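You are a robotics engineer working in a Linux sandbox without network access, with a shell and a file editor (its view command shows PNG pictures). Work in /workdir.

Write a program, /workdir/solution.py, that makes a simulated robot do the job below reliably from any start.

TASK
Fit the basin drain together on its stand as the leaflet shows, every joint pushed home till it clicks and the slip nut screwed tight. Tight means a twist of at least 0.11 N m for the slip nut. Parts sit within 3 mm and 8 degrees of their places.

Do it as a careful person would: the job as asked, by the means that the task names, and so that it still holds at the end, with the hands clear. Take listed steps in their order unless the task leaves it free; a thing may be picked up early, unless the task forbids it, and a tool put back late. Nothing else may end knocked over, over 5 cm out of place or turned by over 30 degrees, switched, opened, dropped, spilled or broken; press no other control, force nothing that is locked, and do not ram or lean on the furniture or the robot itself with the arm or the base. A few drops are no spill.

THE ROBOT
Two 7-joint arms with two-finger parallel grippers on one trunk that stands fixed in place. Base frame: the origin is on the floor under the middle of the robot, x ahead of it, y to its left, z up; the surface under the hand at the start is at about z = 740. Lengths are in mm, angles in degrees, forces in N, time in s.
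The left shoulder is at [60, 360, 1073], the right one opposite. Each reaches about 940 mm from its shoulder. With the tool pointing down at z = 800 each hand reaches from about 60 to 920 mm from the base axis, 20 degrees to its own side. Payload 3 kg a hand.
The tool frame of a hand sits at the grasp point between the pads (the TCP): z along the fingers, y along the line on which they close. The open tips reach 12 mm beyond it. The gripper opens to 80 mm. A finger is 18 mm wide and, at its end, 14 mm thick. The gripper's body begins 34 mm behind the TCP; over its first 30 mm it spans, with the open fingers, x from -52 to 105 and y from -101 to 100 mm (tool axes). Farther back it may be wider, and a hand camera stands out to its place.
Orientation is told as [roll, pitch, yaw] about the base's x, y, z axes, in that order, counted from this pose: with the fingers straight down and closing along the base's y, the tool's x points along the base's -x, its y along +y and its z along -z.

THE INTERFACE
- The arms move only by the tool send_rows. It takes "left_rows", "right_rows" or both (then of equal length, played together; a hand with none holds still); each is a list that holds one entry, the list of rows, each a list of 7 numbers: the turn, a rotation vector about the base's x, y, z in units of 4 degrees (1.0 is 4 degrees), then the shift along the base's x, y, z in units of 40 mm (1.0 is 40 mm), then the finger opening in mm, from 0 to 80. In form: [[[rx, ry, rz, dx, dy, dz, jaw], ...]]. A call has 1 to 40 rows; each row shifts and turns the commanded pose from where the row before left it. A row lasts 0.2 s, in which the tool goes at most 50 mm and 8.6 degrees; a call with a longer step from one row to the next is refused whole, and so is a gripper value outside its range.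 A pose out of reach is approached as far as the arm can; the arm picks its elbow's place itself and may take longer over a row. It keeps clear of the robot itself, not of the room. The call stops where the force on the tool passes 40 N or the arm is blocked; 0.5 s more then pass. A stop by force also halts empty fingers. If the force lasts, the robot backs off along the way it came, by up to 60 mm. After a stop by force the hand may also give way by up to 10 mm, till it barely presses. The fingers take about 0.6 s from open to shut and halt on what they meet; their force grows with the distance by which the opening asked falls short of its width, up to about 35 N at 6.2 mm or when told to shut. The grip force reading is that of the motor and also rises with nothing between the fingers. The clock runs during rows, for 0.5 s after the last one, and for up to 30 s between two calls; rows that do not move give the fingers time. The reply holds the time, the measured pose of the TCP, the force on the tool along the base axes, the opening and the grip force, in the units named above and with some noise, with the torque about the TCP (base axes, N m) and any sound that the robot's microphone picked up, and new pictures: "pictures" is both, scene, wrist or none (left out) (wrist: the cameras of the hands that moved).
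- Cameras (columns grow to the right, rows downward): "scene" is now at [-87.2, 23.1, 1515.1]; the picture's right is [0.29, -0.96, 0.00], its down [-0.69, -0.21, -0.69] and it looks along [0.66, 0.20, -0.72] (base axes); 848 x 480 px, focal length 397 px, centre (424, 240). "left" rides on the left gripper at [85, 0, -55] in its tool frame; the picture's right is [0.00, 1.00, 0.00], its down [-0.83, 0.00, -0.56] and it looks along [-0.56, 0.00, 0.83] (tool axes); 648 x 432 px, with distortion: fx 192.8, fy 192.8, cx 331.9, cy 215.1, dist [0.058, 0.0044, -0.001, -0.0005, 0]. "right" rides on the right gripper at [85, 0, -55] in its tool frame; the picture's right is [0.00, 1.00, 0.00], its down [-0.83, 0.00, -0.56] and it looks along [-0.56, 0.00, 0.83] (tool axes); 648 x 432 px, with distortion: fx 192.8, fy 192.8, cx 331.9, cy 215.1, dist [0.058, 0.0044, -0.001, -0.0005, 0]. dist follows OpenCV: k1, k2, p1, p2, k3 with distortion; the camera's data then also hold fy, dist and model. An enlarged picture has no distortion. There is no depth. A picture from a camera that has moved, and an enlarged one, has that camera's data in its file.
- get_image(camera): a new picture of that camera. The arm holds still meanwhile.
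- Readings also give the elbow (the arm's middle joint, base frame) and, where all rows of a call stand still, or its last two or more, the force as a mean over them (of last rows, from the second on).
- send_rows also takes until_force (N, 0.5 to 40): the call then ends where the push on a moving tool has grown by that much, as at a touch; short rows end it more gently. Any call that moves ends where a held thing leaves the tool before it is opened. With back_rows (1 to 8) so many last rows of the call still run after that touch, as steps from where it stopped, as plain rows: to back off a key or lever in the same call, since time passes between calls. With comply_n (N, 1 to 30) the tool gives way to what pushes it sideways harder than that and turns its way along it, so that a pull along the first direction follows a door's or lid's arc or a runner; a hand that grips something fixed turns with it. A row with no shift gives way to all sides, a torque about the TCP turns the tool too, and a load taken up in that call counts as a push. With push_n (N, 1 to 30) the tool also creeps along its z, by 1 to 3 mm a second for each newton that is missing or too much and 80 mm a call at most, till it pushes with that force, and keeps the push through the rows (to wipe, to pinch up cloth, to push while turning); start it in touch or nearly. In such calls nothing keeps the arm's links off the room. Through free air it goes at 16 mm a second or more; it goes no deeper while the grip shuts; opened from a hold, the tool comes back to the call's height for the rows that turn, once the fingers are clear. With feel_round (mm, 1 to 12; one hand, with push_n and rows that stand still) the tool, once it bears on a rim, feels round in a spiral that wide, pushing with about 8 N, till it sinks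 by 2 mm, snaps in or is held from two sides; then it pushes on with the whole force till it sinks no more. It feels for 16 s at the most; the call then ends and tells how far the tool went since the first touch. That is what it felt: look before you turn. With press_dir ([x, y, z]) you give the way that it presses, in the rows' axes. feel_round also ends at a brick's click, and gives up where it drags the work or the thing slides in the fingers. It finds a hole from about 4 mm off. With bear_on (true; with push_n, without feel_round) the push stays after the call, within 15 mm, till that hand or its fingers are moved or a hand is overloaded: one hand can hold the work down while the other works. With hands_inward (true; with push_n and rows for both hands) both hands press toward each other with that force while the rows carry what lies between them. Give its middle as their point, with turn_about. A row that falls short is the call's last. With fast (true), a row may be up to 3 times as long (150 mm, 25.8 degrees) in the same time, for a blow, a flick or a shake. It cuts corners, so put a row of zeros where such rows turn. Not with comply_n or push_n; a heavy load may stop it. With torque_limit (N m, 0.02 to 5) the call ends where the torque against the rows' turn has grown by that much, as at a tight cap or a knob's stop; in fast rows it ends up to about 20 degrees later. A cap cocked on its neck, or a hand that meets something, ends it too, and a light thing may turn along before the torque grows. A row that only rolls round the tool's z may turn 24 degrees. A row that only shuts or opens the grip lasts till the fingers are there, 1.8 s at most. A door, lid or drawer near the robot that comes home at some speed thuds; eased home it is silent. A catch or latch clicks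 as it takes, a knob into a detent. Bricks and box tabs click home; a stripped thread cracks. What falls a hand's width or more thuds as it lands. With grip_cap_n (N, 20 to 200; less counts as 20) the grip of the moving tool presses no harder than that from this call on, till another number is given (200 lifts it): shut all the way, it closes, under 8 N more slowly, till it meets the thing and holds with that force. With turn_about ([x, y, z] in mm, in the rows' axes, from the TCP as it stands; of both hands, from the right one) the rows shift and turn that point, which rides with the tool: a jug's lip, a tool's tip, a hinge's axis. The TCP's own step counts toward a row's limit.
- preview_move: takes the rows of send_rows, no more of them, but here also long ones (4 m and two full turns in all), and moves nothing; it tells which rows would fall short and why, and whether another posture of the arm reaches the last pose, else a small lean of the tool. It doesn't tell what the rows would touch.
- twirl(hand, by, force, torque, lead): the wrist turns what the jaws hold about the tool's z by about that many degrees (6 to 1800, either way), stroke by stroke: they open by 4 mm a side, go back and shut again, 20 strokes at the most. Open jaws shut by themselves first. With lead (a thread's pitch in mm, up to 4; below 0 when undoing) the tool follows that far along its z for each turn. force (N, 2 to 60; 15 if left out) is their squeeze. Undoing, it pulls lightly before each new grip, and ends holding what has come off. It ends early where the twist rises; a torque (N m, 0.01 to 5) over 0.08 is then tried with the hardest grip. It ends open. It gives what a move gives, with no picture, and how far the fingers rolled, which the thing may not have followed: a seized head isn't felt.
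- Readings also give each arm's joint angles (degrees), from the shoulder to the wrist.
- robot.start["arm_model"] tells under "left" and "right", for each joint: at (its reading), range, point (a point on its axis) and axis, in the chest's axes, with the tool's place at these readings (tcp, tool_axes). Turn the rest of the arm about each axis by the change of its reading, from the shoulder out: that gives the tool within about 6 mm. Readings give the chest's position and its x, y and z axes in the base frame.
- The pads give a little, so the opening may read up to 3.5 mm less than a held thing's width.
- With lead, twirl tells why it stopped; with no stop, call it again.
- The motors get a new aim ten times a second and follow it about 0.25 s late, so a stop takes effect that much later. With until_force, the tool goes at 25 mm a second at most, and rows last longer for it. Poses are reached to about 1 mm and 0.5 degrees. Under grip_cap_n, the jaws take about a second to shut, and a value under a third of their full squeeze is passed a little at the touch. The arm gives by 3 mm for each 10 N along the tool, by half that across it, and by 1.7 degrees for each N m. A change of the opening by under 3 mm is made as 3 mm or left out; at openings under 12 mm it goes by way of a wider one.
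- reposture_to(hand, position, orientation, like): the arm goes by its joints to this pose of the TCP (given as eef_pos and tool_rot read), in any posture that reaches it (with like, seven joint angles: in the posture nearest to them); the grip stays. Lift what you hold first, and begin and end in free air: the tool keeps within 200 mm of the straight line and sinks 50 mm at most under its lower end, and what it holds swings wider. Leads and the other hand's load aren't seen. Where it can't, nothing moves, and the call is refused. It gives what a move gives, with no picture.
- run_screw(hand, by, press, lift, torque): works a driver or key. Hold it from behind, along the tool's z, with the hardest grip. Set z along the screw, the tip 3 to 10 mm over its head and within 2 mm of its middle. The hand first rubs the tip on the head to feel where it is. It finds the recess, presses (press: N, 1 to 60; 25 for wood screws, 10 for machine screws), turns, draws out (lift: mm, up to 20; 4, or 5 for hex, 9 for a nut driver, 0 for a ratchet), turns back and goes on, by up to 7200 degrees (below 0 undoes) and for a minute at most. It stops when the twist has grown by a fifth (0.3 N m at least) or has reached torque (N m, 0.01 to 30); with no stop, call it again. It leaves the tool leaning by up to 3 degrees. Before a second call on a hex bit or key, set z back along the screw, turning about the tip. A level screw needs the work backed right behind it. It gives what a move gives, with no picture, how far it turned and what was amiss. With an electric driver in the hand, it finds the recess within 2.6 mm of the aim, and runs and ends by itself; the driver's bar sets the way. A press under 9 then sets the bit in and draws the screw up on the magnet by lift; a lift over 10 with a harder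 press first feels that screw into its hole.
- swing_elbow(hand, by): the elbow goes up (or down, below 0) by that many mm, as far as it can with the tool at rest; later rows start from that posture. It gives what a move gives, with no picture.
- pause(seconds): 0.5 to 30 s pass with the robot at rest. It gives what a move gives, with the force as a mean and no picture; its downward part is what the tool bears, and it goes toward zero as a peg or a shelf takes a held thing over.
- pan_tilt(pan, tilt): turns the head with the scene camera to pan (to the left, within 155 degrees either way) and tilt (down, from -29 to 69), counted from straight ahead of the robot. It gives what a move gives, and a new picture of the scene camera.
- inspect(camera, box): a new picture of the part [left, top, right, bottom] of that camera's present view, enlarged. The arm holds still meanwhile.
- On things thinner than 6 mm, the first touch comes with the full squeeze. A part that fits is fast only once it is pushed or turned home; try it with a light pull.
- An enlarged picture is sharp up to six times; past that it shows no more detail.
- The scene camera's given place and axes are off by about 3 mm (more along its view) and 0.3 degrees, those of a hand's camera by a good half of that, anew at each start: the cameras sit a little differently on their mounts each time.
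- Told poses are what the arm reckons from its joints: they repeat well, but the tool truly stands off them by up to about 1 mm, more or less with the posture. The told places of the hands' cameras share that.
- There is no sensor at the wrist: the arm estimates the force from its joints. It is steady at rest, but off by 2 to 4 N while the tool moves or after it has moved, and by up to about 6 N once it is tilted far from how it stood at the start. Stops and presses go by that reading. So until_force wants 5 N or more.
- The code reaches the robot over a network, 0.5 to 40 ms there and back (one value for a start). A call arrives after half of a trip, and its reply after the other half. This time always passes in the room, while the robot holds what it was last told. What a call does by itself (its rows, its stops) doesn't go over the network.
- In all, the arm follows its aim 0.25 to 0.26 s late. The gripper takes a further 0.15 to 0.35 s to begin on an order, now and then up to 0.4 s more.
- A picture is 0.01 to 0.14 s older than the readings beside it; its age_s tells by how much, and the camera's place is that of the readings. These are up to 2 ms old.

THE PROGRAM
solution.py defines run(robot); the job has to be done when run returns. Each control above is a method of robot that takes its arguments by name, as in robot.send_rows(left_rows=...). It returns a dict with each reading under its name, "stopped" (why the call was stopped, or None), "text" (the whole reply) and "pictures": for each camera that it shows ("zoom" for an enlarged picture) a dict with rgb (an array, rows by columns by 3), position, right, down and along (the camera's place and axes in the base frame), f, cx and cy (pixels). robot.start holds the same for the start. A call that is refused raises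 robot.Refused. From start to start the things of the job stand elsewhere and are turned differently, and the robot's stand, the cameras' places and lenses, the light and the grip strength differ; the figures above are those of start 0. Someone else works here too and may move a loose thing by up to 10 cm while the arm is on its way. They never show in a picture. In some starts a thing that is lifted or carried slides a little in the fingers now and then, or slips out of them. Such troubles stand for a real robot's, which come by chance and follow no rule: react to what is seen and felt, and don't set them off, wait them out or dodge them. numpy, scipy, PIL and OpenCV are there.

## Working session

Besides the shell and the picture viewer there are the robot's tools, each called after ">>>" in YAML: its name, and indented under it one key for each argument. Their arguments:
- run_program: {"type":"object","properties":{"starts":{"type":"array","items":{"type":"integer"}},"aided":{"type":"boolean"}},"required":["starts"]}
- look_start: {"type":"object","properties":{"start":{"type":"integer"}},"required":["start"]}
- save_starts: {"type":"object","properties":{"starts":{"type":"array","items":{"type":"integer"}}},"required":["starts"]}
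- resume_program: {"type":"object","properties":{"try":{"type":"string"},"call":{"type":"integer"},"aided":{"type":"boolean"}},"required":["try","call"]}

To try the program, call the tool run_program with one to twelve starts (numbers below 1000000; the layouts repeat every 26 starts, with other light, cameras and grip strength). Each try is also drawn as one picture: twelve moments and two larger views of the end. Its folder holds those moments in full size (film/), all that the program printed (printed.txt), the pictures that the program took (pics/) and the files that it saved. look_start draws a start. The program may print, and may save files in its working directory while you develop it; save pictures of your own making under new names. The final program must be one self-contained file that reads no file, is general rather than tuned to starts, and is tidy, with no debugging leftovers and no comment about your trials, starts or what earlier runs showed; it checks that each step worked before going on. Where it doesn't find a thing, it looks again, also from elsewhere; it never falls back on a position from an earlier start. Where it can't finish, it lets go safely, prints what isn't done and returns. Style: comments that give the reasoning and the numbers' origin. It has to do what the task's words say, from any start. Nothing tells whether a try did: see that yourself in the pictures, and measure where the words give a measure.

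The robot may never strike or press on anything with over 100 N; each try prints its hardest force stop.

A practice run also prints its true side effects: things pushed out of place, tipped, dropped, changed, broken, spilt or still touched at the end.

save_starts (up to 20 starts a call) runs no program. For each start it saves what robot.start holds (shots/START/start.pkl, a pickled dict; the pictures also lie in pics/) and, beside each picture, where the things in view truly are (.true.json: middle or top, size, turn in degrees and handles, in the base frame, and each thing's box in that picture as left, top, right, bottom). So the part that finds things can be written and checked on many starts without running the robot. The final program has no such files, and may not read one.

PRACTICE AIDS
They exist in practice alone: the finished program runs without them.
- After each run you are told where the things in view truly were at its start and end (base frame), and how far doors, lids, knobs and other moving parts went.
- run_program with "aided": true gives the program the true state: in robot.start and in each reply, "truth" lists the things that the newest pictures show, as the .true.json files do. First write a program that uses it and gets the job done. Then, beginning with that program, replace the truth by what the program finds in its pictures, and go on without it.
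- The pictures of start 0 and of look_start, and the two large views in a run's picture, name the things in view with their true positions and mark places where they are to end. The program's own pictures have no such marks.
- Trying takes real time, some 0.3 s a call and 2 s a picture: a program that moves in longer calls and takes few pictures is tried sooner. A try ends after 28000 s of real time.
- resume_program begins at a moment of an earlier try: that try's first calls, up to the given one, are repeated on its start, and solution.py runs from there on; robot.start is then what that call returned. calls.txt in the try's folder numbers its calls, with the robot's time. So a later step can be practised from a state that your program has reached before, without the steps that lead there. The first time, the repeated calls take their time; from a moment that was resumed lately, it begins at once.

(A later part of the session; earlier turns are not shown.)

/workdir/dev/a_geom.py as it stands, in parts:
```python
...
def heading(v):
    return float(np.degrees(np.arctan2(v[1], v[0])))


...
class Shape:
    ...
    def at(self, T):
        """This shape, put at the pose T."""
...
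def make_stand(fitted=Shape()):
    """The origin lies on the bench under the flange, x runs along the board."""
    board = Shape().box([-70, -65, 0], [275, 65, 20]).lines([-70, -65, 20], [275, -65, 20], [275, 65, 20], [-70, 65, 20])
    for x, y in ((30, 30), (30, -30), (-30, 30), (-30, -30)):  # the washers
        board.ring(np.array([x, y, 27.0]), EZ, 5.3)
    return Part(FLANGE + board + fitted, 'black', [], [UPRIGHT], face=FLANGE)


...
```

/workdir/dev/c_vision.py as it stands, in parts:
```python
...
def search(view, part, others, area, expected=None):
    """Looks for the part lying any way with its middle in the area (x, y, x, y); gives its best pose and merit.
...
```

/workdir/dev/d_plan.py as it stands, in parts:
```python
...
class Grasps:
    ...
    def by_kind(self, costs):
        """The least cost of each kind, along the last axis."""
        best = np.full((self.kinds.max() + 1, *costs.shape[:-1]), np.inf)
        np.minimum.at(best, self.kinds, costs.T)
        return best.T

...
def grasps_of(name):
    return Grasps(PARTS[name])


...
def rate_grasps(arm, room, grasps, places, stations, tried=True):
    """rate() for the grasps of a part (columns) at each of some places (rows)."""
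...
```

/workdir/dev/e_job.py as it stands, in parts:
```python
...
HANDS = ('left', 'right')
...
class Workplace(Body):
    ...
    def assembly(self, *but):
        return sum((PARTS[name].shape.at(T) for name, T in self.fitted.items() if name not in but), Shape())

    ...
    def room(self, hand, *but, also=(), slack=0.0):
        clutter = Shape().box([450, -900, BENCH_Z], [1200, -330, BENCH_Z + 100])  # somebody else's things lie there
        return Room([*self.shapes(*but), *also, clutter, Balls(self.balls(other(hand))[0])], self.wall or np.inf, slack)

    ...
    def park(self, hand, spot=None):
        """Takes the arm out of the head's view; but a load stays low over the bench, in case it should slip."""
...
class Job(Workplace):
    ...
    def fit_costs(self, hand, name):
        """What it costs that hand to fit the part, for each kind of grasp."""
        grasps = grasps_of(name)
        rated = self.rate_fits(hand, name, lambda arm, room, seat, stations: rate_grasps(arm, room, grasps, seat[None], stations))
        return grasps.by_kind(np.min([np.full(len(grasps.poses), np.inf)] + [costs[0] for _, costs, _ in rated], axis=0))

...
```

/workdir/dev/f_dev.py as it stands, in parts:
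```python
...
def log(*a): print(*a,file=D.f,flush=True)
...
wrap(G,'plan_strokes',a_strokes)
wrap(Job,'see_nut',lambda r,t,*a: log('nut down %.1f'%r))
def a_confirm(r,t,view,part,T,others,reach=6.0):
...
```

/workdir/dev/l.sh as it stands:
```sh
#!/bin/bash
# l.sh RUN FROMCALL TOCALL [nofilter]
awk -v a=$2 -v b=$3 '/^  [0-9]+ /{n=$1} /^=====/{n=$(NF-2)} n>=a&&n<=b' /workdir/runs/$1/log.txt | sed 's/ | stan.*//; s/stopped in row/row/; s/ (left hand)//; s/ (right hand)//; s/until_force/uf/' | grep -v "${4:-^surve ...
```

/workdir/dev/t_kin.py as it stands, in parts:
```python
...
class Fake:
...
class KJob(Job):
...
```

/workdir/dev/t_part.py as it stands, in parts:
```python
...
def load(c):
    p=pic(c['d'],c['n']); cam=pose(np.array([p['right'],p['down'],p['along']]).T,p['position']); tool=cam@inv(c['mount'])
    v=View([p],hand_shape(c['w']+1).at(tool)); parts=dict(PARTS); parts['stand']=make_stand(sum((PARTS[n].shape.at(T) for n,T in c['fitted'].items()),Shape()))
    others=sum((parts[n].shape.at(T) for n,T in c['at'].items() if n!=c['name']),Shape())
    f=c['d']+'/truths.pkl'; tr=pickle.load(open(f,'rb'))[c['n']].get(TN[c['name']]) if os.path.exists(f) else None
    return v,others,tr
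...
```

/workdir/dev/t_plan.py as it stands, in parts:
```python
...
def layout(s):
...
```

>>> run_program:
  starts: [10,14,17,19,53,68,0,2,3,4,9,11]
  aided: true

```text
start 10: the program ran to its end; ended at 809 s after 471 calls; force stops 0; side effects: none; picture: runs/030_start10/film.png
truly, at the start (base frame, mm): drain stand middle [768.0, 233.0, 763.0], turned -97.0 degrees; chrome tailpiece middle [769.0, 465.0, 795.0], turned -137.0 degrees; medium drain pipe middle [548.0, 551.0, 764.0], turned 56.0 degrees; sanitary tee middle [665.0, 503.0, 768.0], turned 2.0 degrees; long drain pipe middle [622.0, 15.0, 764.0], turned -20.0 degrees; drain trap middle [791.0, -81.0, 769.0], turned 160.0 degrees; trap adapter middle [571.0, 256.0, 763.0], turned 143.0 degrees; slip nut middle [855.0, 532.0, 748.0], turned 113.0 degrees; short drain pipe middle [593.0, 163.0, 764.0], turned 166.0 degrees; test cap middle [624.0, 650.0, 750.0], turned 28.0 degrees
truly, at the end (base frame, mm): drain stand middle [778.0, 236.0, 763.0], turned -96.0 degrees; chrome tailpiece middle [764.0, 95.0, 910.0], turned -41.0 degrees; medium drain pipe middle [788.0, 338.0, 807.0], turned 129.0 degrees; sanitary tee middle [786.0, 321.0, 882.0], turned -96.0 degrees; long drain pipe middle [778.0, 244.0, 889.0], turned 174.0 degrees; drain trap middle [768.0, 139.0, 839.0], turned 3.0 degrees; trap adapter middle [764.0, 95.0, 872.0], turned -74.0 degrees; slip nut middle [763.0, 95.0, 891.0], turned 81.0 degrees; short drain pipe middle [788.0, 338.0, 948.0], turned 85.0 degrees; test cap middle [788.0, 338.0, 971.0], turned 142.0 degrees; lead plug middle [617.0, -429.0, 746.0], turned -90.0 degrees; lead plug middle [578.0, -479.0, 746.0], turned -90.0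 degrees
66 the part slipped out of the fingers; 131 the part slipped out of the fingers

start 14: the program ran to its end; ended at 886 s after 518 calls; force stops 0; side effects: none; picture: runs/030_start14/film.png
truly, at the start (base frame, mm): drain stand middle [805.0, 219.0, 763.0], turned -103.0 degrees; chrome tailpiece middle [697.0, 507.0, 795.0], turned 91.0 degrees; medium drain pipe middle [595.0, 420.0, 764.0], turned 117.0 degrees; sanitary tee middle [806.0, 543.0, 768.0], turned -76.0 degrees; long drain pipe middle [621.0, 8.0, 790.0], turned -99.0 degrees; drain trap middle [781.0, -105.0, 769.0], turned -180.0 degrees; trap adapter middle [647.0, 212.0, 763.0], turned -99.0 degrees; slip nut middle [651.0, 327.0, 748.0], turned 114.0 degrees; short drain pipe middle [652.0, 101.0, 764.0], turned 163.0 degrees; test cap middle [661.0, 616.0, 750.0], turned 166.0 degrees
truly, at the end (base frame, mm): drain stand middle [810.0, 220.0, 763.0], turned -110.0 degrees; chrome tailpiece middle [761.0, 87.0, 910.0], turned 53.0 degrees; medium drain pipe middle [846.0, 316.0, 807.0], turned 85.0 degrees; sanitary tee middle [840.0, 301.0, 882.0], turned -110.0 degrees; long drain pipe middle [813.0, 228.0, 889.0], turned -21.0 degrees; drain trap middle [776.0, 129.0, 839.0], turned 152.0 degrees; trap adapter middle [761.0, 87.0, 872.0], turned 72.0 degrees; slip nut middle [761.0, 87.0, 891.0], turned 105.0 degrees; short drain pipe middle [846.0, 316.0, 948.0], turned 84.0 degrees; test cap middle [846.0, 316.0, 971.0], turned 26.0 degrees
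44 the part slipped out of the fingers; 104 the part slipped out of the fingers; 392 the stand is not where it was; 420 no way to take the short pipe; 422 no way to take the short pipe

start 17: the program ran to its end; ended at 817 s after 467 calls; force stops 0; side effects: none; picture: runs/030_start17/film.png
truly, at the start (base frame, mm): drain stand middle [774.0, 184.0, 763.0], turned -72.0 degrees; chrome tailpiece middle [843.0, 485.0, 795.0], turned 1.0 degrees; medium drain pipe middle [602.0, 331.0, 778.0], turned -108.0 degrees; sanitary tee middle [711.0, 468.0, 768.0], turned -152.0 degrees; long drain pipe middle [579.0, -39.0, 764.0], turned -50.0 degrees; drain trap middle [767.0, -113.0, 769.0], turned 161.0 degrees; trap adapter middle [590.0, 221.0, 763.0], turned -37.0 degrees; slip nut middle [592.0, 446.0, 748.0], turned 145.0 degrees; short drain pipe middle [600.0, 101.0, 764.0], turned 122.0 degrees; test cap middle [751.0, 636.0, 750.0], turned -45.0 degrees; lead plug middle [617.0, -479.0, 746.0], turned -90.0 degrees; lead plug middle [695.0, -479.0, 746.0], turned -90.0 degrees
truly, at the end (base frame, mm): drain stand middle [762.0, 186.0, 763.0], turned -65.0 degrees; chrome tailpiece middle [823.0, 58.0, 910.0], turned -40.0 degrees; medium drain pipe middle [719.0, 279.0, 807.0], turned 47.0 degrees; sanitary tee middle [726.0, 264.0, 882.0], turned -65.0 degrees; long drain pipe middle [759.0, 194.0, 889.0], turned -155.0 degrees; drain trap middle [804.0, 98.0, 839.0], turned -160.0 degrees; trap adapter middle [823.0, 58.0, 872.0], turned -41.0 degrees; slip nut middle [823.0, 58.0, 891.0], turned -94.0 degrees; short drain pipe middle [719.0, 279.0, 948.0], turned -134.0 degrees; test cap middle [751.0, 636.0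, 750.0], turned -45.0 degrees
Stopped, as no way to take the cap.  Not done: fit the cap
340 the fingers did not close on the part; 457 no way to take the cap; 459 no way to take the cap; 461 no way to take the cap; 463 no way to take the cap; 465 no way to take the cap

start 19: the program ran to its end; ended at 853 s after 496 calls; force stops 0; side effects: none; picture: runs/030_start19/film.png
truly, at the start (base frame, mm): drain stand middle [742.0, 227.0, 763.0], turned -80.0 degrees; chrome tailpiece middle [593.0, 559.0, 795.0], turned -57.0 degrees; medium drain pipe middle [577.0, 362.0, 764.0], turned 0.0 degrees; sanitary tee middle [835.0, 577.0, 768.0], turned 105.0 degrees; long drain pipe middle [561.0, -30.0, 764.0], turned -155.0 degrees; drain trap middle [810.0, -135.0, 769.0], turned -156.0 degrees; trap adapter middle [590.0, 247.0, 763.0], turned -79.0 degrees; slip nut middle [605.0, 486.0, 748.0], turned -152.0 degrees; short drain pipe middle [580.0, 150.0, 764.0], turned 131.0 degrees; test cap middle [700.0, 517.0, 750.0], turned 133.0 degrees
truly, at the end (base frame, mm): drain stand middle [739.0, 262.0, 763.0], turned -79.0 degrees; chrome tailpiece middle [768.0, 124.0, 910.0], turned 77.0 degrees; medium drain pipe middle [719.0, 363.0, 807.0], turned 86.0 degrees; sanitary tee middle [722.0, 346.0, 882.0], turned -78.0 degrees; long drain pipe middle [738.0, 271.0, 889.0], turned -168.0 degrees; drain trap middle [759.0, 168.0, 839.0], turned 172.0 degrees; trap adapter middle [768.0, 124.0, 872.0], turned -158.0 degrees; slip nut middle [768.0, 124.0, 891.0], turned 99.0 degrees; short drain pipe middle [719.0, 363.0, 948.0], turned 71.0 degrees; test cap middle [719.0, 363.0, 971.0], turned 143.0 degrees
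148 the hand met something on its way; 396 the fingers did not close on the part

start 53: the program ran to its end; ended at 435 s after 258 calls; force stops 0; side effects: none; picture: runs/030_start53/film.png
truly, at the start (base frame, mm): drain stand middle [754.0, 287.0, 763.0], turned -84.0 degrees; chrome tailpiece middle [588.0, 522.0, 795.0], turned 72.0 degrees; medium drain pipe middle [693.0, 536.0, 764.0], turned -23.0 degrees; sanitary tee middle [808.0, 553.0, 768.0], turned -36.0 degrees; long drain pipe middle [582.0, 30.0, 764.0], turned -136.0 degrees; drain trap middle [774.0, -23.0, 769.0], turned -175.0 degrees; trap adapter middle [571.0, 360.0, 763.0], turned -67.0 degrees; slip nut middle [654.0, 679.0, 748.0], turned -38.0 degrees; short drain pipe middle [577.0, 166.0, 764.0], turned 102.0 degrees
truly, at the end (base frame, mm): drain stand middle [731.0, 262.0, 763.0], turned -82.0 degrees; chrome tailpiece middle [588.0, 522.0, 795.0], turned 72.0 degrees; medium drain pipe middle [718.0, 364.0, 807.0], turned -127.0 degrees; sanitary tee middle [720.0, 347.0, 882.0], turned -83.0 degrees; long drain pipe middle [730.0, 270.0, 889.0], turned -173.0 degrees; drain trap middle [833.0, 219.0, 778.0], turned -176.0 degrees; trap adapter middle [571.0, 360.0, 763.0], turned -67.0 degrees; slip nut middle [654.0, 679.0, 748.0], turned -38.0 degrees; short drain pipe middle [577.0, 166.0, 764.0], turned 102.0 degrees; test cap middle [766.0, 724.0, 750.0], turned 80.0 degrees; lead plug middle [578.0, -429.0, 746.0], turned -90.0 degrees; lead plug middle [617.0, -379.0, 746.0], turned -90.0 degrees
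Stopped, as no way to take the trap.  Not done: fit the trap; fit the adapter; fit the tailpiece; fit the slip nut; tighten the slip nut; fit the short pipe; fit the cap
243 the trap did not go home; 248 the part slipped out of the fingers; 252 no way to take the trap; 254 no way to take the trap; 256 no way to take the trap

start 68: the program ran to its end; ended at 808 s after 466 calls; force stops 0; side effects: none; picture: runs/030_start68/film.png
truly, at the start (base frame, mm): drain stand middle [823.0, 185.0, 763.0], turned -82.0 degrees; chrome tailpiece middle [888.0, 616.0, 795.0], turned 35.0 degrees; medium drain pipe middle [672.0, 340.0, 764.0], turned -67.0 degrees; sanitary tee middle [800.0, 477.0, 768.0], turned -122.0 degrees; long drain pipe middle [608.0, 24.0, 764.0], turned 52.0 degrees; drain trap middle [758.0, -139.0, 769.0], turned 177.0 degrees; trap adapter middle [688.0, 244.0, 763.0], turned -99.0 degrees; slip nut middle [762.0, 635.0, 748.0], turned -137.0 degrees; short drain pipe middle [667.0, 150.0, 764.0], turned -138.0 degrees; test cap middle [670.0, 439.0, 750.0], turned 134.0 degrees
truly, at the end (base frame, mm):

start 0: the program ran to its end; ended at 831 s after 479 calls; force stops 0; side effects: none; picture: runs/030_start0/film.png
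truly, at the start (base frame, mm): drain stand middle [722.0, 189.0, 763.0], turned -89.0 degrees; chrome tailpiece middle [612.0, 569.0, 795.0], turned 152.0 degrees; medium drain pipe middle [693.0, 447.0, 764.0], turned 127.0 degrees; sanitary tee middle [831.0, 504.0, 768.0], turned -105.0 degrees; long drain pipe middle [575.0, -44.0, 764.0], turned 169.0 degrees; drain trap middle [719.0, -98.0, 769.0], turned 179.0 degrees; trap adapter middle [595.0, 286.0, 763.0], turned 104.0 degrees; slip nut middle [600.0, 382.0, 748.0], turned 31.0 degrees; short drain pipe middle [591.0, 70.0, 764.0], turned 52.0 degrees; test cap middle [586.0, 498.0, 750.0], turned -79.0 degrees
truly, at the end (base frame, mm): drain stand middle [742.0, 203.0, 763.0], turned -98.0 degrees; chrome tailpiece middle [725.0, 63.0, 910.0], turned -1.0 degrees; medium drain pipe middle [755.0, 305.0, 807.0], turned 67.0 degrees; sanitary tee middle [753.0, 288.0, 882.0], turned -97.0 degrees; long drain pipe middle [744.0, 212.0, 889.0], turned 173.0 degrees; drain trap middle [730.0, 107.0, 839.0], turned 61.0 degrees; trap adapter middle [725.0, 63.0, 872.0], turned 96.0 degrees; slip nut middle [725.0, 63.0, 891.0], turned -20.0 degrees; short drain pipe middle [755.0, 305.0, 948.0], turned 83.0 degrees; test cap middle [755.0, 305.0, 971.0], turned -116.0 degrees
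362 the stand is not where it was

start 2: the program ran to its end; ended at 890 s after 529 calls; force stops 0; side effects: none; picture: runs/030_start2/film.png
truly, at the start (base frame, mm): drain stand middle [751.0, 185.0, 763.0], turned -87.0 degrees; chrome tailpiece middle [582.0, 522.0, 795.0], turned -103.0 degrees; medium drain pipe middle [551.0, 190.0, 764.0], turned -167.0 degrees; sanitary tee middle [700.0, 478.0, 768.0], turned 165.0 degrees; long drain pipe middle [597.0, 23.0, 764.0], turned 22.0 degrees; drain trap middle [746.0, -133.0, 769.0], turned -178.0 degrees; trap adapter middle [612.0, 296.0, 763.0], turned 156.0 degrees; slip nut middle [590.0, 386.0, 748.0], turned -119.0 degrees; short drain pipe middle [606.0, -108.0, 764.0], turned 163.0 degrees; test cap middle [604.0, 630.0, 750.0], turned -135.0 degrees
truly, at the end (base frame, mm): drain stand middle [755.0, 188.0, 763.0], turned -87.0 degrees; chrome tailpiece middle [761.0, 46.0, 910.0], turned 53.0 degrees; medium drain pipe middle [749.0, 290.0, 807.0], turned 84.0 degrees; sanitary tee middle [750.0, 274.0, 882.0], turned -87.0 degrees; long drain pipe middle [754.0, 196.0, 889.0], turned -177.0 degrees; drain trap middle [759.0, 91.0, 839.0], turned 106.0 degrees; trap adapter middle [761.0, 46.0, 872.0], turned 142.0 degrees; slip nut middle [761.0, 46.0, 891.0], turned -153.0 degrees; short drain pipe middle [749.0, 290.0, 948.0], turned -57.0 degrees; test cap middle [749.0, 290.0, 971.0], turned 75.0 degrees
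436 the part slipped out of the fingers; 500 the part slipped out of the fingers

start 3: the program ran to its end; ended at 733 s after 419 calls; force stops 0; side effects: none; picture: runs/030_start3/film.png
truly, at the start (base frame, mm): drain stand middle [725.0, 187.0, 763.0], turned -90.0 degrees; chrome tailpiece middle [873.0, 174.0, 795.0], turned -13.0 degrees; medium drain pipe middle [709.0, 478.0, 764.0], turned 172.0 degrees; sanitary tee middle [597.0, 419.0, 768.0], turned -179.0 degrees; long drain pipe middle [604.0, 213.0, 764.0], turned 122.0 degrees; drain trap middle [677.0, -102.0, 769.0], turned 161.0 degrees; trap adapter middle [616.0, 308.0, 763.0], turned -93.0 degrees; slip nut middle [843.0, 404.0, 748.0], turned -107.0 degrees; short drain pipe middle [608.0, 55.0, 769.0], turned -89.0 degrees; test cap middle [724.0, 575.0, 750.0], turned 33.0 degrees
truly, at the end (base frame, mm): drain stand middle [729.0, 193.0, 763.0], turned -92.0 degrees; chrome tailpiece middle [724.0, 51.0, 910.0], turned -41.0 degrees; medium drain pipe middle [732.0, 296.0, 807.0], turned 76.0 degrees; sanitary tee middle [731.0, 279.0, 882.0], turned -92.0 degrees; long drain pipe middle [729.0, 202.0, 889.0], turned 178.0 degrees; drain trap middle [726.0, 96.0, 839.0], turned 27.0 degrees; trap adapter middle [724.0, 51.0, 872.0], turned -34.0 degrees; slip nut middle [724.0, 51.0, 891.0], turned -50.0 degrees; short drain pipe middle [732.0, 296.0, 948.0], turned -167.0 degrees; test cap middle [732.0, 295.0, 971.0], turned -1.0 degrees
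61 the hand met something on its way; 76 the part slipped out of the fingers

start 4: the program ran to its end; ended at 892 s after 550 calls; force stops 0; side effects: none; picture: runs/030_start4/film.png
truly, at the start (base frame, mm): drain stand middle [744.0, 172.0, 763.0], turned -88.0 degrees; chrome tailpiece middle [765.0, 448.0, 795.0], turned -174.0 degrees; medium drain pipe middle [663.0, 557.0, 764.0], turned 147.0 degrees; sanitary tee middle [872.0, 476.0, 768.0], turned 109.0 degrees; long drain pipe middle [577.0, -93.0, 764.0], turned 128.0 degrees; drain trap middle [732.0, -144.0, 769.0], turned -176.0 degrees; trap adapter middle [596.0, 291.0, 763.0], turned 117.0 degrees; slip nut middle [626.0, 399.0, 748.0], turned 145.0 degrees; short drain pipe middle [594.0, 47.0, 764.0], turned 102.0 degrees; test cap middle [575.0, 543.0, 750.0], turned -84.0 degrees
truly, at the end (base frame, mm): drain stand middle [750.0, 168.0, 763.0], turned -88.0 degrees; chrome tailpiece middle [755.0, 26.0, 910.0], turned -169.0 degrees; medium drain pipe middle [747.0, 270.0, 807.0], turned 106.0 degrees; sanitary tee middle [748.0, 253.0, 882.0], turned -88.0 degrees; long drain pipe middle [750.0, 176.0, 889.0], turned -178.0 degrees; drain trap middle [753.0, 71.0, 839.0], turned 176.0 degrees; trap adapter middle [755.0, 26.0, 872.0], turned 15.0 degrees; slip nut middle [755.0, 26.0, 891.0], turned -32.0 degrees; short drain pipe middle [747.0, 270.0, 948.0], turned 77.0 degrees; test cap middle [747.0, 270.0, 971.0], turned 40.0 degrees

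start 9: the program ran to its end; ended at 759 s after 433 calls; force stops 0; side effects: none; picture: runs/030_start9/film.png
truly, at the start (base frame, mm): drain stand middle [741.0, 183.0, 763.0], turned -93.0 degrees; chrome tailpiece middle [667.0, 410.0, 795.0], turned 30.0 degrees; medium drain pipe middle [600.0, 392.0, 778.0], turned -75.0 degrees; sanitary tee middle [837.0, 448.0, 768.0], turned 53.0 degrees; long drain pipe middle [598.0, 20.0, 764.0], turned 44.0 degrees; drain trap middle [712.0, -146.0, 769.0], turned -177.0 degrees; trap adapter middle [612.0, 262.0, 763.0], turned -121.0 degrees; slip nut middle [661.0, 497.0, 748.0], turned -6.0 degrees; short drain pipe middle [588.0, 169.0, 764.0], turned -102.0 degrees; test cap middle [693.0, 589.0, 750.0], turned 10.0 degrees
truly, at the end (base frame, mm): drain stand middle [745.0, 190.0, 763.0], turned -91.0 degrees; chrome tailpiece middle [742.0, 49.0, 910.0], turned 176.0 degrees; medium drain pipe middle [748.0, 293.0, 807.0], turned 59.0 degrees; sanitary tee middle [747.0, 276.0, 882.0], turned -91.0 degrees; long drain pipe middle [745.0, 199.0, 889.0], turned 179.0 degrees; drain trap middle [743.0, 93.0, 839.0], turned 144.0 degrees; trap adapter middle [742.0, 49.0, 872.0], turned 147.0 degrees; slip nut middle [742.0, 49.0, 891.0], turned -144.0 degrees; short drain pipe middle [748.0, 293.0, 948.0], turned 92.0 degrees; test cap middle [748.0, 293.0, 971.0], turned -57.0 degrees
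22 the part slipped out of the fingers; 403 the hand met something on its way

start 11: the program ran to its end; ended at 841 s after 489 calls; force stops 0; side effects: none; picture: runs/030_start11/film.png
truly, at the start (base frame, mm): drain stand middle [831.0, 182.0, 763.0], turned -112.0 degrees; chrome tailpiece middle [765.0, 441.0, 795.0], turned 156.0 degrees; medium drain pipe middle [632.0, 345.0, 778.0], turned -74.0 degrees; sanitary tee middle [707.0, 574.0, 768.0], turned 109.0 degrees; long drain pipe middle [632.0, 9.0, 764.0], turned 22.0 degrees; drain trap middle [798.0, -139.0, 769.0], turned -149.0 degrees; trap adapter middle [658.0, 253.0, 763.0], turned -81.0 degrees; slip nut middle [897.0, 447.0, 748.0], turned 111.0 degrees; short drain pipe middle [627.0, 125.0, 764.0], turned -123.0 degrees; test cap middle [668.0, 423.0, 750.0], turned 83.0 degrees
truly, at the end (base frame, mm): drain stand middle [838.0, 178.0, 763.0], turned -117.0 degrees; chrome tailpiece middle [775.0, 51.0, 910.0], turned 130.0 degrees; medium drain pipe middle [884.0, 270.0, 807.0], turned 125.0 degrees; sanitary tee middle [877.0, 255.0, 882.0], turned -117.0 degrees; long drain pipe middle [842.0, 185.0, 889.0], turned 153.0 degrees; drain trap middle [795.0, 91.0, 839.0], turned 99.0 degrees; trap adapter middle [775.0, 51.0, 872.0], turned -108.0 degrees; slip nut middle [775.0, 51.0, 891.0], turned 98.0 degrees; short drain pipe middle [884.0, 270.0, 948.0], turned 168.0 degrees; test cap middle [884.0, 269.0, 971.0], turned -169.0 degrees
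361 the stand is not where it was
```

```bash
cd /workdir/dev; cat kin.txt | grep -c . ; grep "<<\|NONE\|unreach" kin.txt; cd ../runs; grep -B1 "TROUBLE.*slipped" 030*/log.txt | grep -v "^--\|TROUBLE" | sed 's/ | stan.*//; s/\/log.txt-//; s/030_start//; s/: the held thing left the tool//' | tr -s ' ' | cut -c1-190
```

```text
26
10 med:l tee:l> tee:l lon:r tra:NONE tra:NONE drag:('right', [-70.0, -0.0, -0.0]) tra:r ada:l tai:l sli:l str:l60 sho:l cap:l slid0 232 calls 54s 151MB
10 66 send l t105 [650.4 447.1 810.4] [ 27.4 56.9 -65.2] F [ 1.2 1.5 -0.3] w0.0 ['stopped in row 4 (left hand)'] tee [672, 505, 768] y4.0 t90
10 131 repo r t208 [ 630.7 -210.3 860. ] [ 0.1 44.7 -109.5] F [ 2.2 -0.8 -1.1] w0.0 dq0 
14 44 send l t84 [756.1 547.8 812. ] [-15.1 -0.3 14.8] F [-0.1 0.3 0. ] w6.5 ['stopped in row 4 (left hand)'] tee [806, 543, 768] y-76.0 t90
14 104 send r t185 [619.7 7.4 867. ] [ -0.1 -44.9 104.5] F [-0.1 1.2 -1.1] w25.4 ['stopped in row 4 (right hand)'] long [621, 8, 790] y-99.0 t0
2 436 repo l t734 [608.5 -89.9 807.4] [-0.2 30. 77.1] F [-1.6 0.7 0.7] w0.0 dq16 ['stopped (left hand)'] shor [764, -82, 764] y3.0 t90
2 500 repo l t841 [699.1 522. 891.1] [ -1.1 -0.4 -17.8] F [-1.6 1.6 -0.5] w10.2 dq78 ['heard: thud', 'stopped (left hand)'] cap [692, 536, 750] y-152.0 t0
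3 76 repo l t138 [616.8 453.7 886. ] [ 1. -59.4 -15.6] F [ 1.6 -2.7 0.1] w19.9 dq4 ['stopped (left hand)'] tee [626, 463, 796] y88.0 t1
53 248 repo r t393 [720.6 186.1 940.6] [-65.1 6.5 86.5] F [-2.3 3.2 -0.1] w4.4 dq0 ['heard: thud', 'stopped (right hand)'] trap [833, 219, 778] y-176.0 t90
9 22 repo l t47 [586. 377.6 983. ] [ 0.5 15.1 -135.2] F [-0.7 -0.2 0.8] w0.0 dq3 
```

```bash
cd /workdir/runs; for s in 0 11 14 17 3; do echo "== $s"; grep "torque_limit" 030_start$s/log.txt | sed 's/.*send . t[0-9]* //; s/{.torque_limit.: 0.4}//; s/F \[[^]]*\]//; s/stopped in row/row/; s/: the torque.*\x27\]/]/; s/ (left hand)//; s/ (right hand)//' | awk '{print}' | sed 's/^ *\[[^]]*\] *\[[^]]*\]//' | sed 's/slip \[[0-9]*, [0-9]*, //; s/ t0//g; s/stan //; s/, 763//' | tr -s ' ' | tail -5; done; grep -h "strokes\|nut down" 030*/log.txt | cut -c1-60 | tr -s ' ' | tr '\n' ';' | sed 's/array//g; s/nut down//g'
```

```text
== 0
 w50.8 ['row 3] 891] y-20.0 | [741, 204] y-97.0
 w50.8 ['row 3] 891] y-19.0 | [741, 204] y-97.0
 w51.8 ['row 5] 891] y-20.0 | [740, 203] y-98.0
 w50.8 ['row 3] 891] y-20.0 | [742, 203] y-97.0
 w50.8 ['row 3] 891] y-20.0 | [742, 203] y-98.0
== 11
 w51.1 ['row 3] 891] y94.0 | [831, 178] y-115.0
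 w51.1 ['row 3] 891] y95.0 | [836, 178] y-116.0
 w50.7 ['row 4] 891] y91.0 | [836, 178] y-117.0
 w51.8 ['row 2] 891] y92.0 | [837, 178] y-117.0
 w50.7 ['row 3] 892] y97.0 | [838, 178] y-117.0
== 14
 w50.9 891] y108.0 | [795, 220] y-104.0
 w50.8 ['row 2] 891] y106.0 | [805, 219, 764] y-107.0
 w51.0 ['row 2] 891] y106.0 | [806, 219] y-108.0
 w51.0 ['row 3] 891] y105.0 | [805, 219] y-108.0
 w50.9 ['row 3] 891] y105.0 | [810, 220, 764] y-110.0
== 17
 w51.5 ['row 5] 891] y-97.0 t1 | [760, 184] y-65.0
 w51.5 ['row 3] 891] y-93.0 t1 | [761, 185] y-64.0
 w51.1 ['row 4] 891] y-99.0 t1 | [761, 185] y-65.0
 w52.0 ['row 2] 891] y-95.0 t1 | [762, 185] y-65.0
 w51.5 ['row 3] 891] y-94.0 t1 | [763, 186] y-65.0
== 3
 w51.4 892] y35.0 | [720, 190] y-91.0
 w51.1 892] y-24.0 | [720, 191, 764] y-91.0
 w51.3 ['row 7] 891] y-50.0 | [724, 191] y-91.0
 w51.3 ['row 2] 891] y-50.0 | [728, 193] y-91.0
 w51.4 ['row 2] 891] y-51.0 | [729, 193] y-92.0
strokes ('right', 60, ([-0.3, 0.8, -0.4]), ([ 7.,; -0.3;strokes ('left', 60, ([ 0.3, 0.8, -0.4]), ([ 50.,; 6.1; 5.9;strokes ('left', 60, ([ 0.3, 0.8, -0.4]), ([ 46.,; -0.3; 6.4;strokes ('left', 60, ([ 0.6, 0.7, -0.4]), ([ 47.,; -0.5;strokes ('left', 60, ([ 0.5, 0.8, -0.4]), ([ 48.,; 6.0; 5.8;strokes ('left', 60, ([ 0.5, 0.8, -0.4]), ([ 46.,; -0.2;strokes ('left', 60, ([ 0.5, 0.8, -0.4]), ([ 46.,; 5.9; 5.9;strokes ('right', 45, ([ 0.1, 0.9, -0.4]), ([ 9.,; -0.2;strokes ('right', 45, ([ 0.1, 0.9, -0.4]), ([ 10; 4.0; 5.4;strokes ('right', 45, ([-0.1, 0.9, -0.4]), ([11.,; -0.2;strokes ('left', 60, ([ 0.3, 0.8, -0.4]), ([ 43.,; 5.0; 6.1;strokes ('right', 60, ([-0.2, 0.9, -0.4]), ([ 7; -0.1; 7.0;strokes ('right', 60, ([-0.3, 0.8, -0.4]), ([ 7.,; -0.4; 6.1;strokes ('right', 60, ([-0.2, 0.9, -0.4]), ([ 6; 0.1; 7.4;strokes ('right', 60, ([ 0.2, 0.9, -0.4]), ([ 9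; 0.0; 6.9;strokes ('left', 60, ([ 0.5, 0.8, -0.4]), ([ 49.,; 0.1; 6.5;
```

```bash
cd /workdir/dev; cat > tq.sh <<'E'
#!/bin/bash
# strokes: row stopped, nut z, nut yaw, stand x y yaw
for r in "$@"; do echo "== $r"; grep "torque_limit\|^strokes\|TROUBLE.*\(stand\|nut\)" /workdir/runs/$r/log.txt | python3 -c "
import sys,re
o=[]
for l in sys.stdin:
    if 'torque_limit' not in l: o.append('|'+l[:7]); continue
    row=re.search(r'row (\d+)',l); m=re.search(r'slip \[\d+, \d+, (\d+)\] y(\S+) t\d+ \| stan \[(\d+), (\d+), \d+\] y(\S+)',l)
    o.append('%s%s(%s,%s,%s,%s)'%('r'+row.group(1)+':' if row else '',m.group(2)[:-2],m.group(1)[1:],m.group(3)[1:],m.group(4)[1:],m.group(5)[:-2]) if m else '?')
print(' '.join(o))"; done
E
chmod +x tq.sh; ./tq.sh 030_start14 030_start17 030_start0 030_start11
```

```text
== 030_start14
|strokes 48(97,96,19,-103) -12(97,96,18,-103) -73(97,95,18,-104) -133(96,95,18,-104) 167(96,95,18,-104) 167(96,95,18,-104) 46(95,95,18,-104) -14(95,95,18,-104) -73(95,95,17,-104) -134(94,95,17,-104) 165(94,95,17,-104) 105(94,94,17,-104) 51(93,94,20,-105) -11(93,95,19,-104) -73(92,96,19,-104) -134(92,96,19,-104) 167(92,95,19,-104) 108(91,95,20,-104) r2:106(91,05,19,-107) r2:106(91,06,19,-108) |TROUBLE |strokes r3:105(91,05,19,-108) r3:105(91,10,20,-110)
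== 030_start17
|strokes -150(98,73,89,-71) 170(97,74,89,-71) 126(97,74,89,-71) 82(97,74,88,-71) 38(96,73,88,-71) -7(96,73,88,-71) -51(96,70,87,-70) -90(96,71,87,-69) -135(96,71,86,-69) -178(95,63,87,-67) 142(95,72,87,-68) 110(95,67,86,-66) 81(95,70,88,-67) 51(94,61,83,-64) 22(94,61,84,-64) -10(94,57,84,-63) -42(94,60,85,-62) |strokes -86(93,59,88,-62) -130(94,60,86,-62) -175(93,59,86,-62) 141(94,59,86,-62) 96(93,59,85,-62) 52(92,57,85,-63) 7(92,56,86,-63) -38(92,56,85,-63) -82(91,56,86,-63) r5:-97(91,58,85,-63) r4:-97(91,60,85,-64) r2:-93(91,60,85,-64) r5:-97(91,60,84,-65) r3:-93(91,61,85,-64) r4:-99(91,61,85,-65) r2:-95(91,62,85,-65) r3:-94(91,63,86,-65)
== 030_start0
|strokes -73(98,22,93,-89) -135(98,22,93,-89) 164(97,22,93,-89) 103(96,22,93,-89) 43(96,22,93,-89) -17(96,22,92,-89) -79(95,22,92,-89) -141(95,21,92,-89) 156(95,22,91,-89) 96(94,20,92,-90) 33(94,22,92,-90) -29(93,23,91,-89) -91(93,22,92,-90) -148(93,18,91,-89) 153(93,16,93,-89) 92(92,18,95,-88) 32(92,18,95,-88) r10:-13(91,18,96,-90) r2:-14(92,34,98,-95) r2:-18(91,35,00,-96) |TROUBLE |strokes r3:-16(91,35,00,-96) r5:-18(92,37,02,-97) r5:-20(91,38,02,-97) r3:-20(91,39,03,-97) r3:-20(91,39,03,-97) r4:-20(91,40,04,-97) r3:-20(91,41,04,-97) r3:-19(91,41,04,-97) r5:-20(91,40,03,-98) r3:-20(91,42,03,-97) r3:-20(91,42,03,-98)
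== 030_start11
|strokes 35(97,28,80,-112) -25(97,27,80,-112) -84(97,27,79,-112) -144(96,27,79,-112) 156(96,27,79,-112) 96(96,28,78,-112) 37(95,27,79,-113) -23(95,26,81,-113) -84(95,27,80,-113) -144(94,27,79,-112) 156(94,27,78,-113) 97(94,27,78,-113) 39(93,25,80,-114) -17(93,25,80,-113) -78(93,26,79,-113) -138(92,26,79,-113) 161(92,26,78,-113) r10:100(91,26,78,-113) r3:94(91,31,78,-115) r3:95(91,36,78,-116) |TROUBLE |strokes r4:91(91,36,78,-117) r2:92(91,37,78,-117) r3:97(92,38,78,-117)
```

```bash
cd /workdir/dev; n=$(grep -n "^strokes" ../runs/030_start17/log.txt | head -1 | cut -d: -f1); sed -n "$n,\$p" ../runs/030_start17/log.txt | sed 's/ | stan//; s/stopped in row/row/; s/ (right hand)//; s/{.torque_limit.: 0.4}/TQ/; s/send r t[0-9]*//; s/slip //' | tr -s ' ' | awk 'NR<=16 || (NR>40&&NR<66)' | cut -c1-190
```

```text
strokes ('right', 45, array([ 0.1, 0.9, -0.4]), array([ 9., 53., 9., 70., 73., 55., 66.])) 1.7s
 266 [ 450. -329.7 1150.3] [0.2 0.1 0. ] F [-1.4 0. 1.9] w70.8 
 267 repo r t457 [ 660. -151.2 1101.7] [ 26.4 22.1 -34.3] F [-0.7 0.8 1.3] w70.8 dq2 
 268 repo r t459 [808.8 -28.4 941. ] [ 0.1 65.9 -97.4] F [1. 1.3 1.3] w70.8 dq0 
settle stand v269 e0.59 moved [ 1. -0.1 0.1] [ 0. 0.4 -0.3] [773.5 186.6 763.3] err[ 0.5 -2.4 0.3] yaw-71.0
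settle stand v269 e0.59 moved [ 1. -0.1 0.1] [ 0. 0.4 -0.3] [773.5 186.6 763.3] err[ 0.5 -2.4 0.3] yaw-71.0
settle nut v269 e0.69 moved [ 0.1 -0.1 0.2] [-0. 0. 0.] [820.1 53.5 897.5] err[ 0.1 -1.5 -0.5] yaw-71.0
settle nut v269 e0.69 moved [ 0.1 -0.1 3.3] [-0. 0. 0.] [820.1 53.6 897.4] err[ 0.1 -1.4 -0.6] yaw-71.0
settle nut v269 e0.69 moved [ 0.1 -0. 6.5] [-0. 0. 0.] [820.1 53.6 897.3] err[ 0.1 -1.4 -0.7] yaw-71.0
nut down -0.2
 270 [810.6 -16. 935.7] [ 0.2 65.9 -97.2] F [ 0.9 -0.4 1.8] w70.8 
 271 {'until_force': 14} [819.5 47.1 906.6] [ 0.1 66.3 -97.4] F [-0.4 0.5 1.8] w70.8 [820, 55, 898] y-105.0 t1 [773, 189, 763] y-71.0 t0
 272 [819. 47.1 906.9] [ 0.2 66.4 -97.3] F [-1.1 1.1 1.5] w51.5 
 273 TQ [814.2 49.8 906.6] [ 0.4 66. -142.2] F [-2.3 0.3 2.4] w51.5 [821, 55, 898] y-150.0 t1 [773, 189, 763] y-71.0 t0
 274 [815.5 49.7 906.3] [ -0.6 66.3 -143. ] F [ 0.5 -0.3 2.3] w63.5 
 275 [817.9 46.6 905.9] [ 0. 65.9 -97.8] F [ 0.2 -0.6 1.5] w63.5 
 300 [819. 47.5 905.3] [ -0.5 66.2 -98.1] F [-0.6 -0.3 0.9] w51.5 
 301 TQ [814.8 49.4 905.1] [ 0.4 65.9 -142.6] F [ 1.3 -0.3 1.5] w51.5 [821, 54, 896] y-90.0 t1 [771, 187, 763] y-69.0 t0
 302 [815.1 49.8 906. ] [ -0.7 66.2 -143.6] F [-0.6 -0.4 1. ] w63.7 
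 303 [820.1 47. 903.7] [ -0.2 65.7 -97.2] F [ 1.8 -0.8 0.8] w63.7 
 304 [820.1 47.2 903.5] [ -0.1 65.8 -97.6] F [ 2.7 -1.1 0.9] w51.8 
 305 TQ [815.5 49.6 903.4] [ 1.1 65.7 -141.3] F [ 1.5 -1.6 1.2] w51.8 [821, 54, 896] y-135.0 t1 [771, 186, 763] y-69.0 t0
 306 [815.8 49.6 904.5] [ 0.1 66.1 -142.3] F [-0.6 0. 1.3] w63.7 
 307 [818.8 46.8 903.4] [ -0.3 65.9 -97.8] F [0.9 1.4 0.2] w63.7 
 308 [819.5 46.2 904.2] [ -0.7 66. -98.5] F [ 3.9 -0.4 1.2] w51.8 
 309 TQ [812.3 52.1 903.7] [ 0.7 65.9 -141.5] F [-4.5 3.8 1.6] w52.0 [818, 56, 895] y-178.0 t1 [763, 187, 763] y-67.0 t0
 310 [812.2 52.1 903.7] [ 0.9 65.9 -141.3] F [-0.1 0.5 2. ] w63.9 
 311 [821.3 44.7 904.7] [ -0.7 65.8 -98.5] F [ 0.5 -0.1 1.4] w63.9 
 312 [819.8 45.3 904.5] [ -0.4 65.9 -98. ] F [-2.9 0.7 1.7] w50.6 
 313 TQ [815.9 48.7 904. ] [ 0.5 65.7 -142.1] F [-3.8 4.5 0. ] w50.6 [826, 56, 895] y142.0 t1 [772, 187, 763] y-68.0 t0
 314 [815.9 48.6 903.9] [ 0.6 65.7 -142. ] F [-0.9 0.7 1.5] w63.7 
 315 [820.3 45.5 904.5] [ -0.9 66.1 -98.6] F [ 0.5 -0.2 1.3] w63.7 
 316 [821.2 44.1 904.1] [ -0.9 66.1 -99. ] F [ 2.7 -1.1 1.8] w50.6 
 317 TQ [814.8 49.6 903.7] [ -0.7 65.9 -143.4] F [-2.3 4.8 -1.3] w50.6 [824, 57, 895] y110.0 t1 [767, 186, 763] y-66.0 t0
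 318 [814.7 49.6 903.8] [ -0.6 65.9 -143.3] F [0.6 0.9 0.8] w63.7 
 319 [820.9 45.1 904.7] [ -1. 66.4 -98.4] F [0.1 1.7 1.7] w63.7 
 320 [821.5 43.1 904.7] [ -0.7 66.4 -98.5] F [ 2.1 -1.1 1.6] w50.6 
 321 TQ [815.1 49.1 904. ] [ -0.6 66.1 -142.9] F [-1.7 1.6 -1.1] w50.6 [826, 57, 895] y81.0 t1 [770, 188, 763] y-67.0 t0
 322 [815. 49.2 904.1] [ -0.4 66.1 -142.8] F [ 0.5 -0.4 1. ] w64.4 
 323 [820.2 46.2 903.1] [ -0.4 66. -97.8] F [0.7 0.1 2.1] w64.4 
 324 [821.9 44.5 903.1] [ -1. 65.9 -98.8] F [ 4.8 -0.5 0.9] w50.6 
```

```bash
cd /workdir/dev; cat > off.py <<'E'
from t_kin import *
def job_at(run,n=None):
    """the job as at a state file, on the kinematic fake; with the poses of the last record"""
    d='/workdir/runs/'+run; fs=sorted(glob.glob(d+'/state_*.pkl'),key=lambda f:int(f.split('_')[-1][:-4]))
    f=[f for f in fs if n is None or int(f.split('_')[-1][:-4])<=n][-1]
    st,model,name=pickle.load(open(f,'rb')); s0,_=layout(0); r=Fake({**s0,'arm_model':model}); j=KJob(r)
    for h in HANDS: j.park(h)
    j.__dict__.update({k:v for k,v in st.items() if k not in('lenses','jaws')}); j.parts['stand']=make_stand(j.assembly())
    return j
E
grep "^survey\|^plan\|^=====" ../runs/030_start17/log.txt | tail -6 | cut -c1-150;  grep -A7 "===== short" ../runs/030_start14/log.txt | grep "^survey\|^plan\|^search" | cut -c1-150; cat > o1.py <<'E'
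from off import *
for run,n,name in(('030_start17',460,'cap'),('030_start14',420,'short pipe')):
    j=job_at(run,n); print(run,'wall',j.wall,{k:(v[:3,3].round(),round(heading(v[:3,0]))) for k,v in j.at.items()})
    g=grasps_of(name)
    for h in HANDS:
        c=rate_grasps(j.arms[h],j.room(h,name),g,j.at[name][None],pick_stations)[0]
        f=j.fit_costs(h,name); print(h,'picks',np.isfinite(c).sum(),c.min(),'fits',np.isfinite(f).sum(),f.min(),(g.by_kind(c[0])+f).min())
E
python3 o1.py
```

```text
plan cap None 0.1s
survey cap 0.88 sta 0.64 lea 0.56 bias [-2.7  1.6  0. ] wall 726
plan cap None 0.1s
plan cap None 0.1s
===== end call 465 cpu 93
survey cap 0.89 sta 0.64 lea 0.56 bias [-2.7  1.6  0. ] wall 726
survey sho 0.85 cap 0.88 sta 0.63 lea 0.69 bias [3.3 6.2 0. ] wall 726
plan short pipe None 5.8s
plan short pipe None 6.0s
030_start17 wall 725.6342933784532 {'cap': (array([749., 633., 739.]), 0), 'stand': (array([717., 278., 738.]), -65), 'leaflet': (array([923., 169., 753.]), 2)}
left picks 0 inf fits 26 0.8689256369965066 inf
right picks 0 inf fits 14 1.2798955422867175 inf
030_start14 wall 726.1970188875255 {'short pipe': (array([656., 102., 764.]), 166), 'cap': (array([662., 616., 739.]), 0), 'stand': (array([844., 315., 743.]), -110), 'leaflet': (array([938., 254., 754.]), 0)}
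left picks 0 inf fits 26 0.10733666277333107 inf
right picks 0 inf fits 0 inf inf
```

```bash
cd /workdir/dev; grep -n "===== trap" ../runs/030_start53/log.txt; W=200 ./l.sh 030_start53 190 248 '^survey\|^search' | grep -v "send . t[0-9]* \[.*w[0-9.]* $" | sed 's/F \[/F[/' | tail -42
```

```text
198:===== trap call 172 cpu 36
 192 repo l t307 [ 692.8 260.3 1065.9] [ 2.3 -8.1 -78. ] F[-0.9 0.3 -0.8] w71.0 dq0 
 193 repo l t309 [ 450.1 480.1 1169.8] [ 0.1 0. -0.1] F[ 0.3 0.1 -0.5] w71.0 dq1 
plan trap ('right', 'hold', array([ 9. , -8.3, 3.4]), 'z', array([-0.2, 0.3, -0.9]), 'q', array([ 13., 48., 3., 78., 22., 62., -27.]), None) 0.3s
 195 repo r t316 [ 632.6 -224.7 1066.1] [10.8 2.5 17.2] F[-2.1 -2.5 -1.4] w76.2 dq1 
 196 repo r t318 [ 733.8 -113.2 855.2] [22.5 0. 29.9] F[-2.5 -3.5 -1.9] w76.2 dq1 
 199 send r t324 {'uf': 14} [718.3 -76.3 778.1] [22.5 -0.1 34.7] F[-1.2 -1.9 -1.4] w76.2 trap [635, -68, 769] y121.0 t92
hold trap v202 0.45 best 0.80 n10 moved [ 4.5 0.3 -9.6] [ 4.1 -5. 2.5] [635.3 -68.3 808.9] err[ 0.3 -1.3 1.9]
 203 repo r t329 [ 700.4 -210.4 860.2] [-0.3 0. 0.2] F[-1.4 0.9 -1.6] w56.6 dq0 
 205 repo l t333 [ 609.3 450.3 1127.6] [ 0.1 0. -56.9] F[-2.3 -0.1 -0.4] w77.0 dq2 
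 206 repo l t335 [ 743.6 381.9 1016.9] [ 0.1 0.1 -113.7] F[-1.3 0.9 -0.8] w77.0 dq2 
settle stand v207 e0.71 moved [-3.4 0.5 0.5] [-0.1 0. -0.7] [750.5 279.9 764.1] err[-2.5 -1.1 1.1] yaw-84.4
settle stand v207 e0.71 moved [-0.4 0.5 0.5] [-0.1 0. -0.7] [750.5 279.9 764.1] err[-2.5 -1.1 1.1] yaw-84.4
 209 send l t339 {'uf': 14} [740. 382.9 931.6] [ -0.2 -0.2 -114.5] F[-1.2 0.4 1.2] w77.0 trap [638, -163, 827] y84.0 t97
 212 send l t344 {'uf': 20} [717. 359.7 932.3] [ 0.1 0.4 -113.6] F[2.6 4.9 2.4] w56.6 trap [639, -162, 827] y84.0 t98
 213 repo r t345 [795. -48.4 893. ] [-30.7 -10.9 47.2] F[-1.7 2.8 -2.2] w56.2 dq1 
 214 repo r t347 [765.1 191.9 943.1] [-63.2 4.3 92.9] F[-2. 2.7 -1.5] w56.2 dq2 
settle stand v215 e0.72 moved [1.3 2.1 0.6] [-0. -0. 0.4] [728.4 259.6 764.1] err[-3.6 0.6 0.1] yaw-84.0
settle stand v215 e0.72 moved [-1.6 1.6 1. ] [-0. -0. 0.3] [728.3 259.1 764.5] err[-3.7 0.1 0.5] yaw-84.1
settle long pipe v215 e0.78 moved [-0.5 0. 0.1] [-0. -0. 0.4] [726.9 268.1 889.9] err[-2.1 1.1 -0.1] yaw-46.8
hold trap v217 0.60 best 0.75 n10 moved [ 0.8 -0.2 -0.7] [-0.9 -6.7 -1.1] [748.1 127.6 840.4] err[-1.9 -0.4 1.4]
hold trap v219 0.75 best 0.75 n10 moved [ 0.1 0.6 -0.2] [ 0. -0.1 -0.1] [743.7 124.3 839.5] err[-2.3 0.3 1.5]
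 223 send r t360 {'uf': 6} [731.7 229.4 890.3] [-65.1 6.7 85.9] F[-1.1 0.9 -3.8] w56.2 ['row 27: FORCE'] trap [742, 161, 839] y164.0 t90
dip trap off [-0.2 -0. 0.3] short 3.1
 224 send r t361 {'push_n': 18} [732.9 233. 889.9] [-64.9 7. 85.9] F[-3. -7.9 0.1] w56.2 ['right hand out of reach, approached as far as the arm can: row 2 (row 2: the arm is stretched; short by 0.0 
 225 send r t362 {'push_n': 30} [732.7 233.5 889.7] [-65. 7. 85.9] F[-2.1 -4.9 -0.2] w56.2 ['right hand out of reach, approached as far as the arm can: row 1 (row 1: the arm is stretched; short by 0.
 226 send r t362 {'push_n': 30} [732.7 233.5 889.7] [-65.1 7. 85.8] F[-2.3 -5. -0.4] w56.2 ['right hand out of reach, approached as far as the arm can: row 1 (row 1: the arm is stretched; short by 0.
 227 send r t365 {'push_n': 5} [732.7 233.5 889.6] [-65.1 6.9 85.8] F[-2.3 -5.6 0.2] w56.2 trap [743, 166, 838] y180.0 t90
 231 send r t369 {'push_n': 18} [730.7 235.1 890.5] [-65.1 6.6 85.7] F[-4.4 -2.6 1.5] w56.2 ['right hand out of reach, approached as far as the arm can: row 1 (row 1: the arm is stretched; short by 0
 232 send r t370 {'push_n': 30} [730.6 235.1 890.5] [-65.2 6.7 85.6] F[-3.9 -4.2 1.6] w56.2 ['right hand out of reach, approached as far as the arm can: row 1 (row 1: the arm is stretched; short by 0
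 233 send r t371 {'push_n': 30} [730.6 235.1 890.5] [-65.2 6.6 85.6] F[-3.3 -4.1 1.3] w56.2 ['right hand out of reach, approached as far as the arm can: row 1 (row 1: the arm is stretched; short by 0
 235 send r t374 {'push_n': 5} [730.6 235.7 890.7] [-65.2 6.6 85.7] F[-2.2 -5. -1.1] w56.2 trap [743, 165, 838] y177.0 t90
 239 send r t378 {'push_n': 18} [727.7 238.1 891.5] [-65.3 6.8 85.7] F[-6.1 -4.4 6.5] w56.2 ['right hand out of reach, approached as far as the arm can: row 1 (row 1: the arm is stretched; short by 0
 240 send r t379 {'push_n': 30} [727.7 238.1 891.5] [-65.4 6.8 85.7] F[-3.9 -5.1 5.9] w56.2 ['right hand out of reach, approached as far as the arm can: row 1 (row 1: the arm is stretched; short by 0
 241 send r t380 {'push_n': 30} [727.7 238.1 891.5] [-65.4 6.8 85.7] F[-3.9 -5.1 5.9] w56.2 ['right hand out of reach, approached as far as the arm can: row 1 (row 1: the arm is stretched; short by 0
 243 send r t384 {'push_n': 5} [727.7 238.1 891.5] [-65.4 6.8 85.6] F[-3.4 -4.4 5.3] w56.2 trap [743, 165, 838] y172.0 t90
TROUBLE 243 the trap did not go home
 247 repo l t392 [ 450.2 480.3 1169.7] [-0.1 -0.1 0.1] F[0.5 0.2 0.3] w72.5 dq0 
 248 repo r t393 [720.6 186.1 940.6] [-65.1 6.5 86.5] F[-2.3 3.2 -0.1] w4.4 dq0 ['heard: thud', 'stopped: the held thing left the tool'] trap [833, 219, 778] y-176.0 t90
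TROUBLE 248 the part slipped out of the fingers
```

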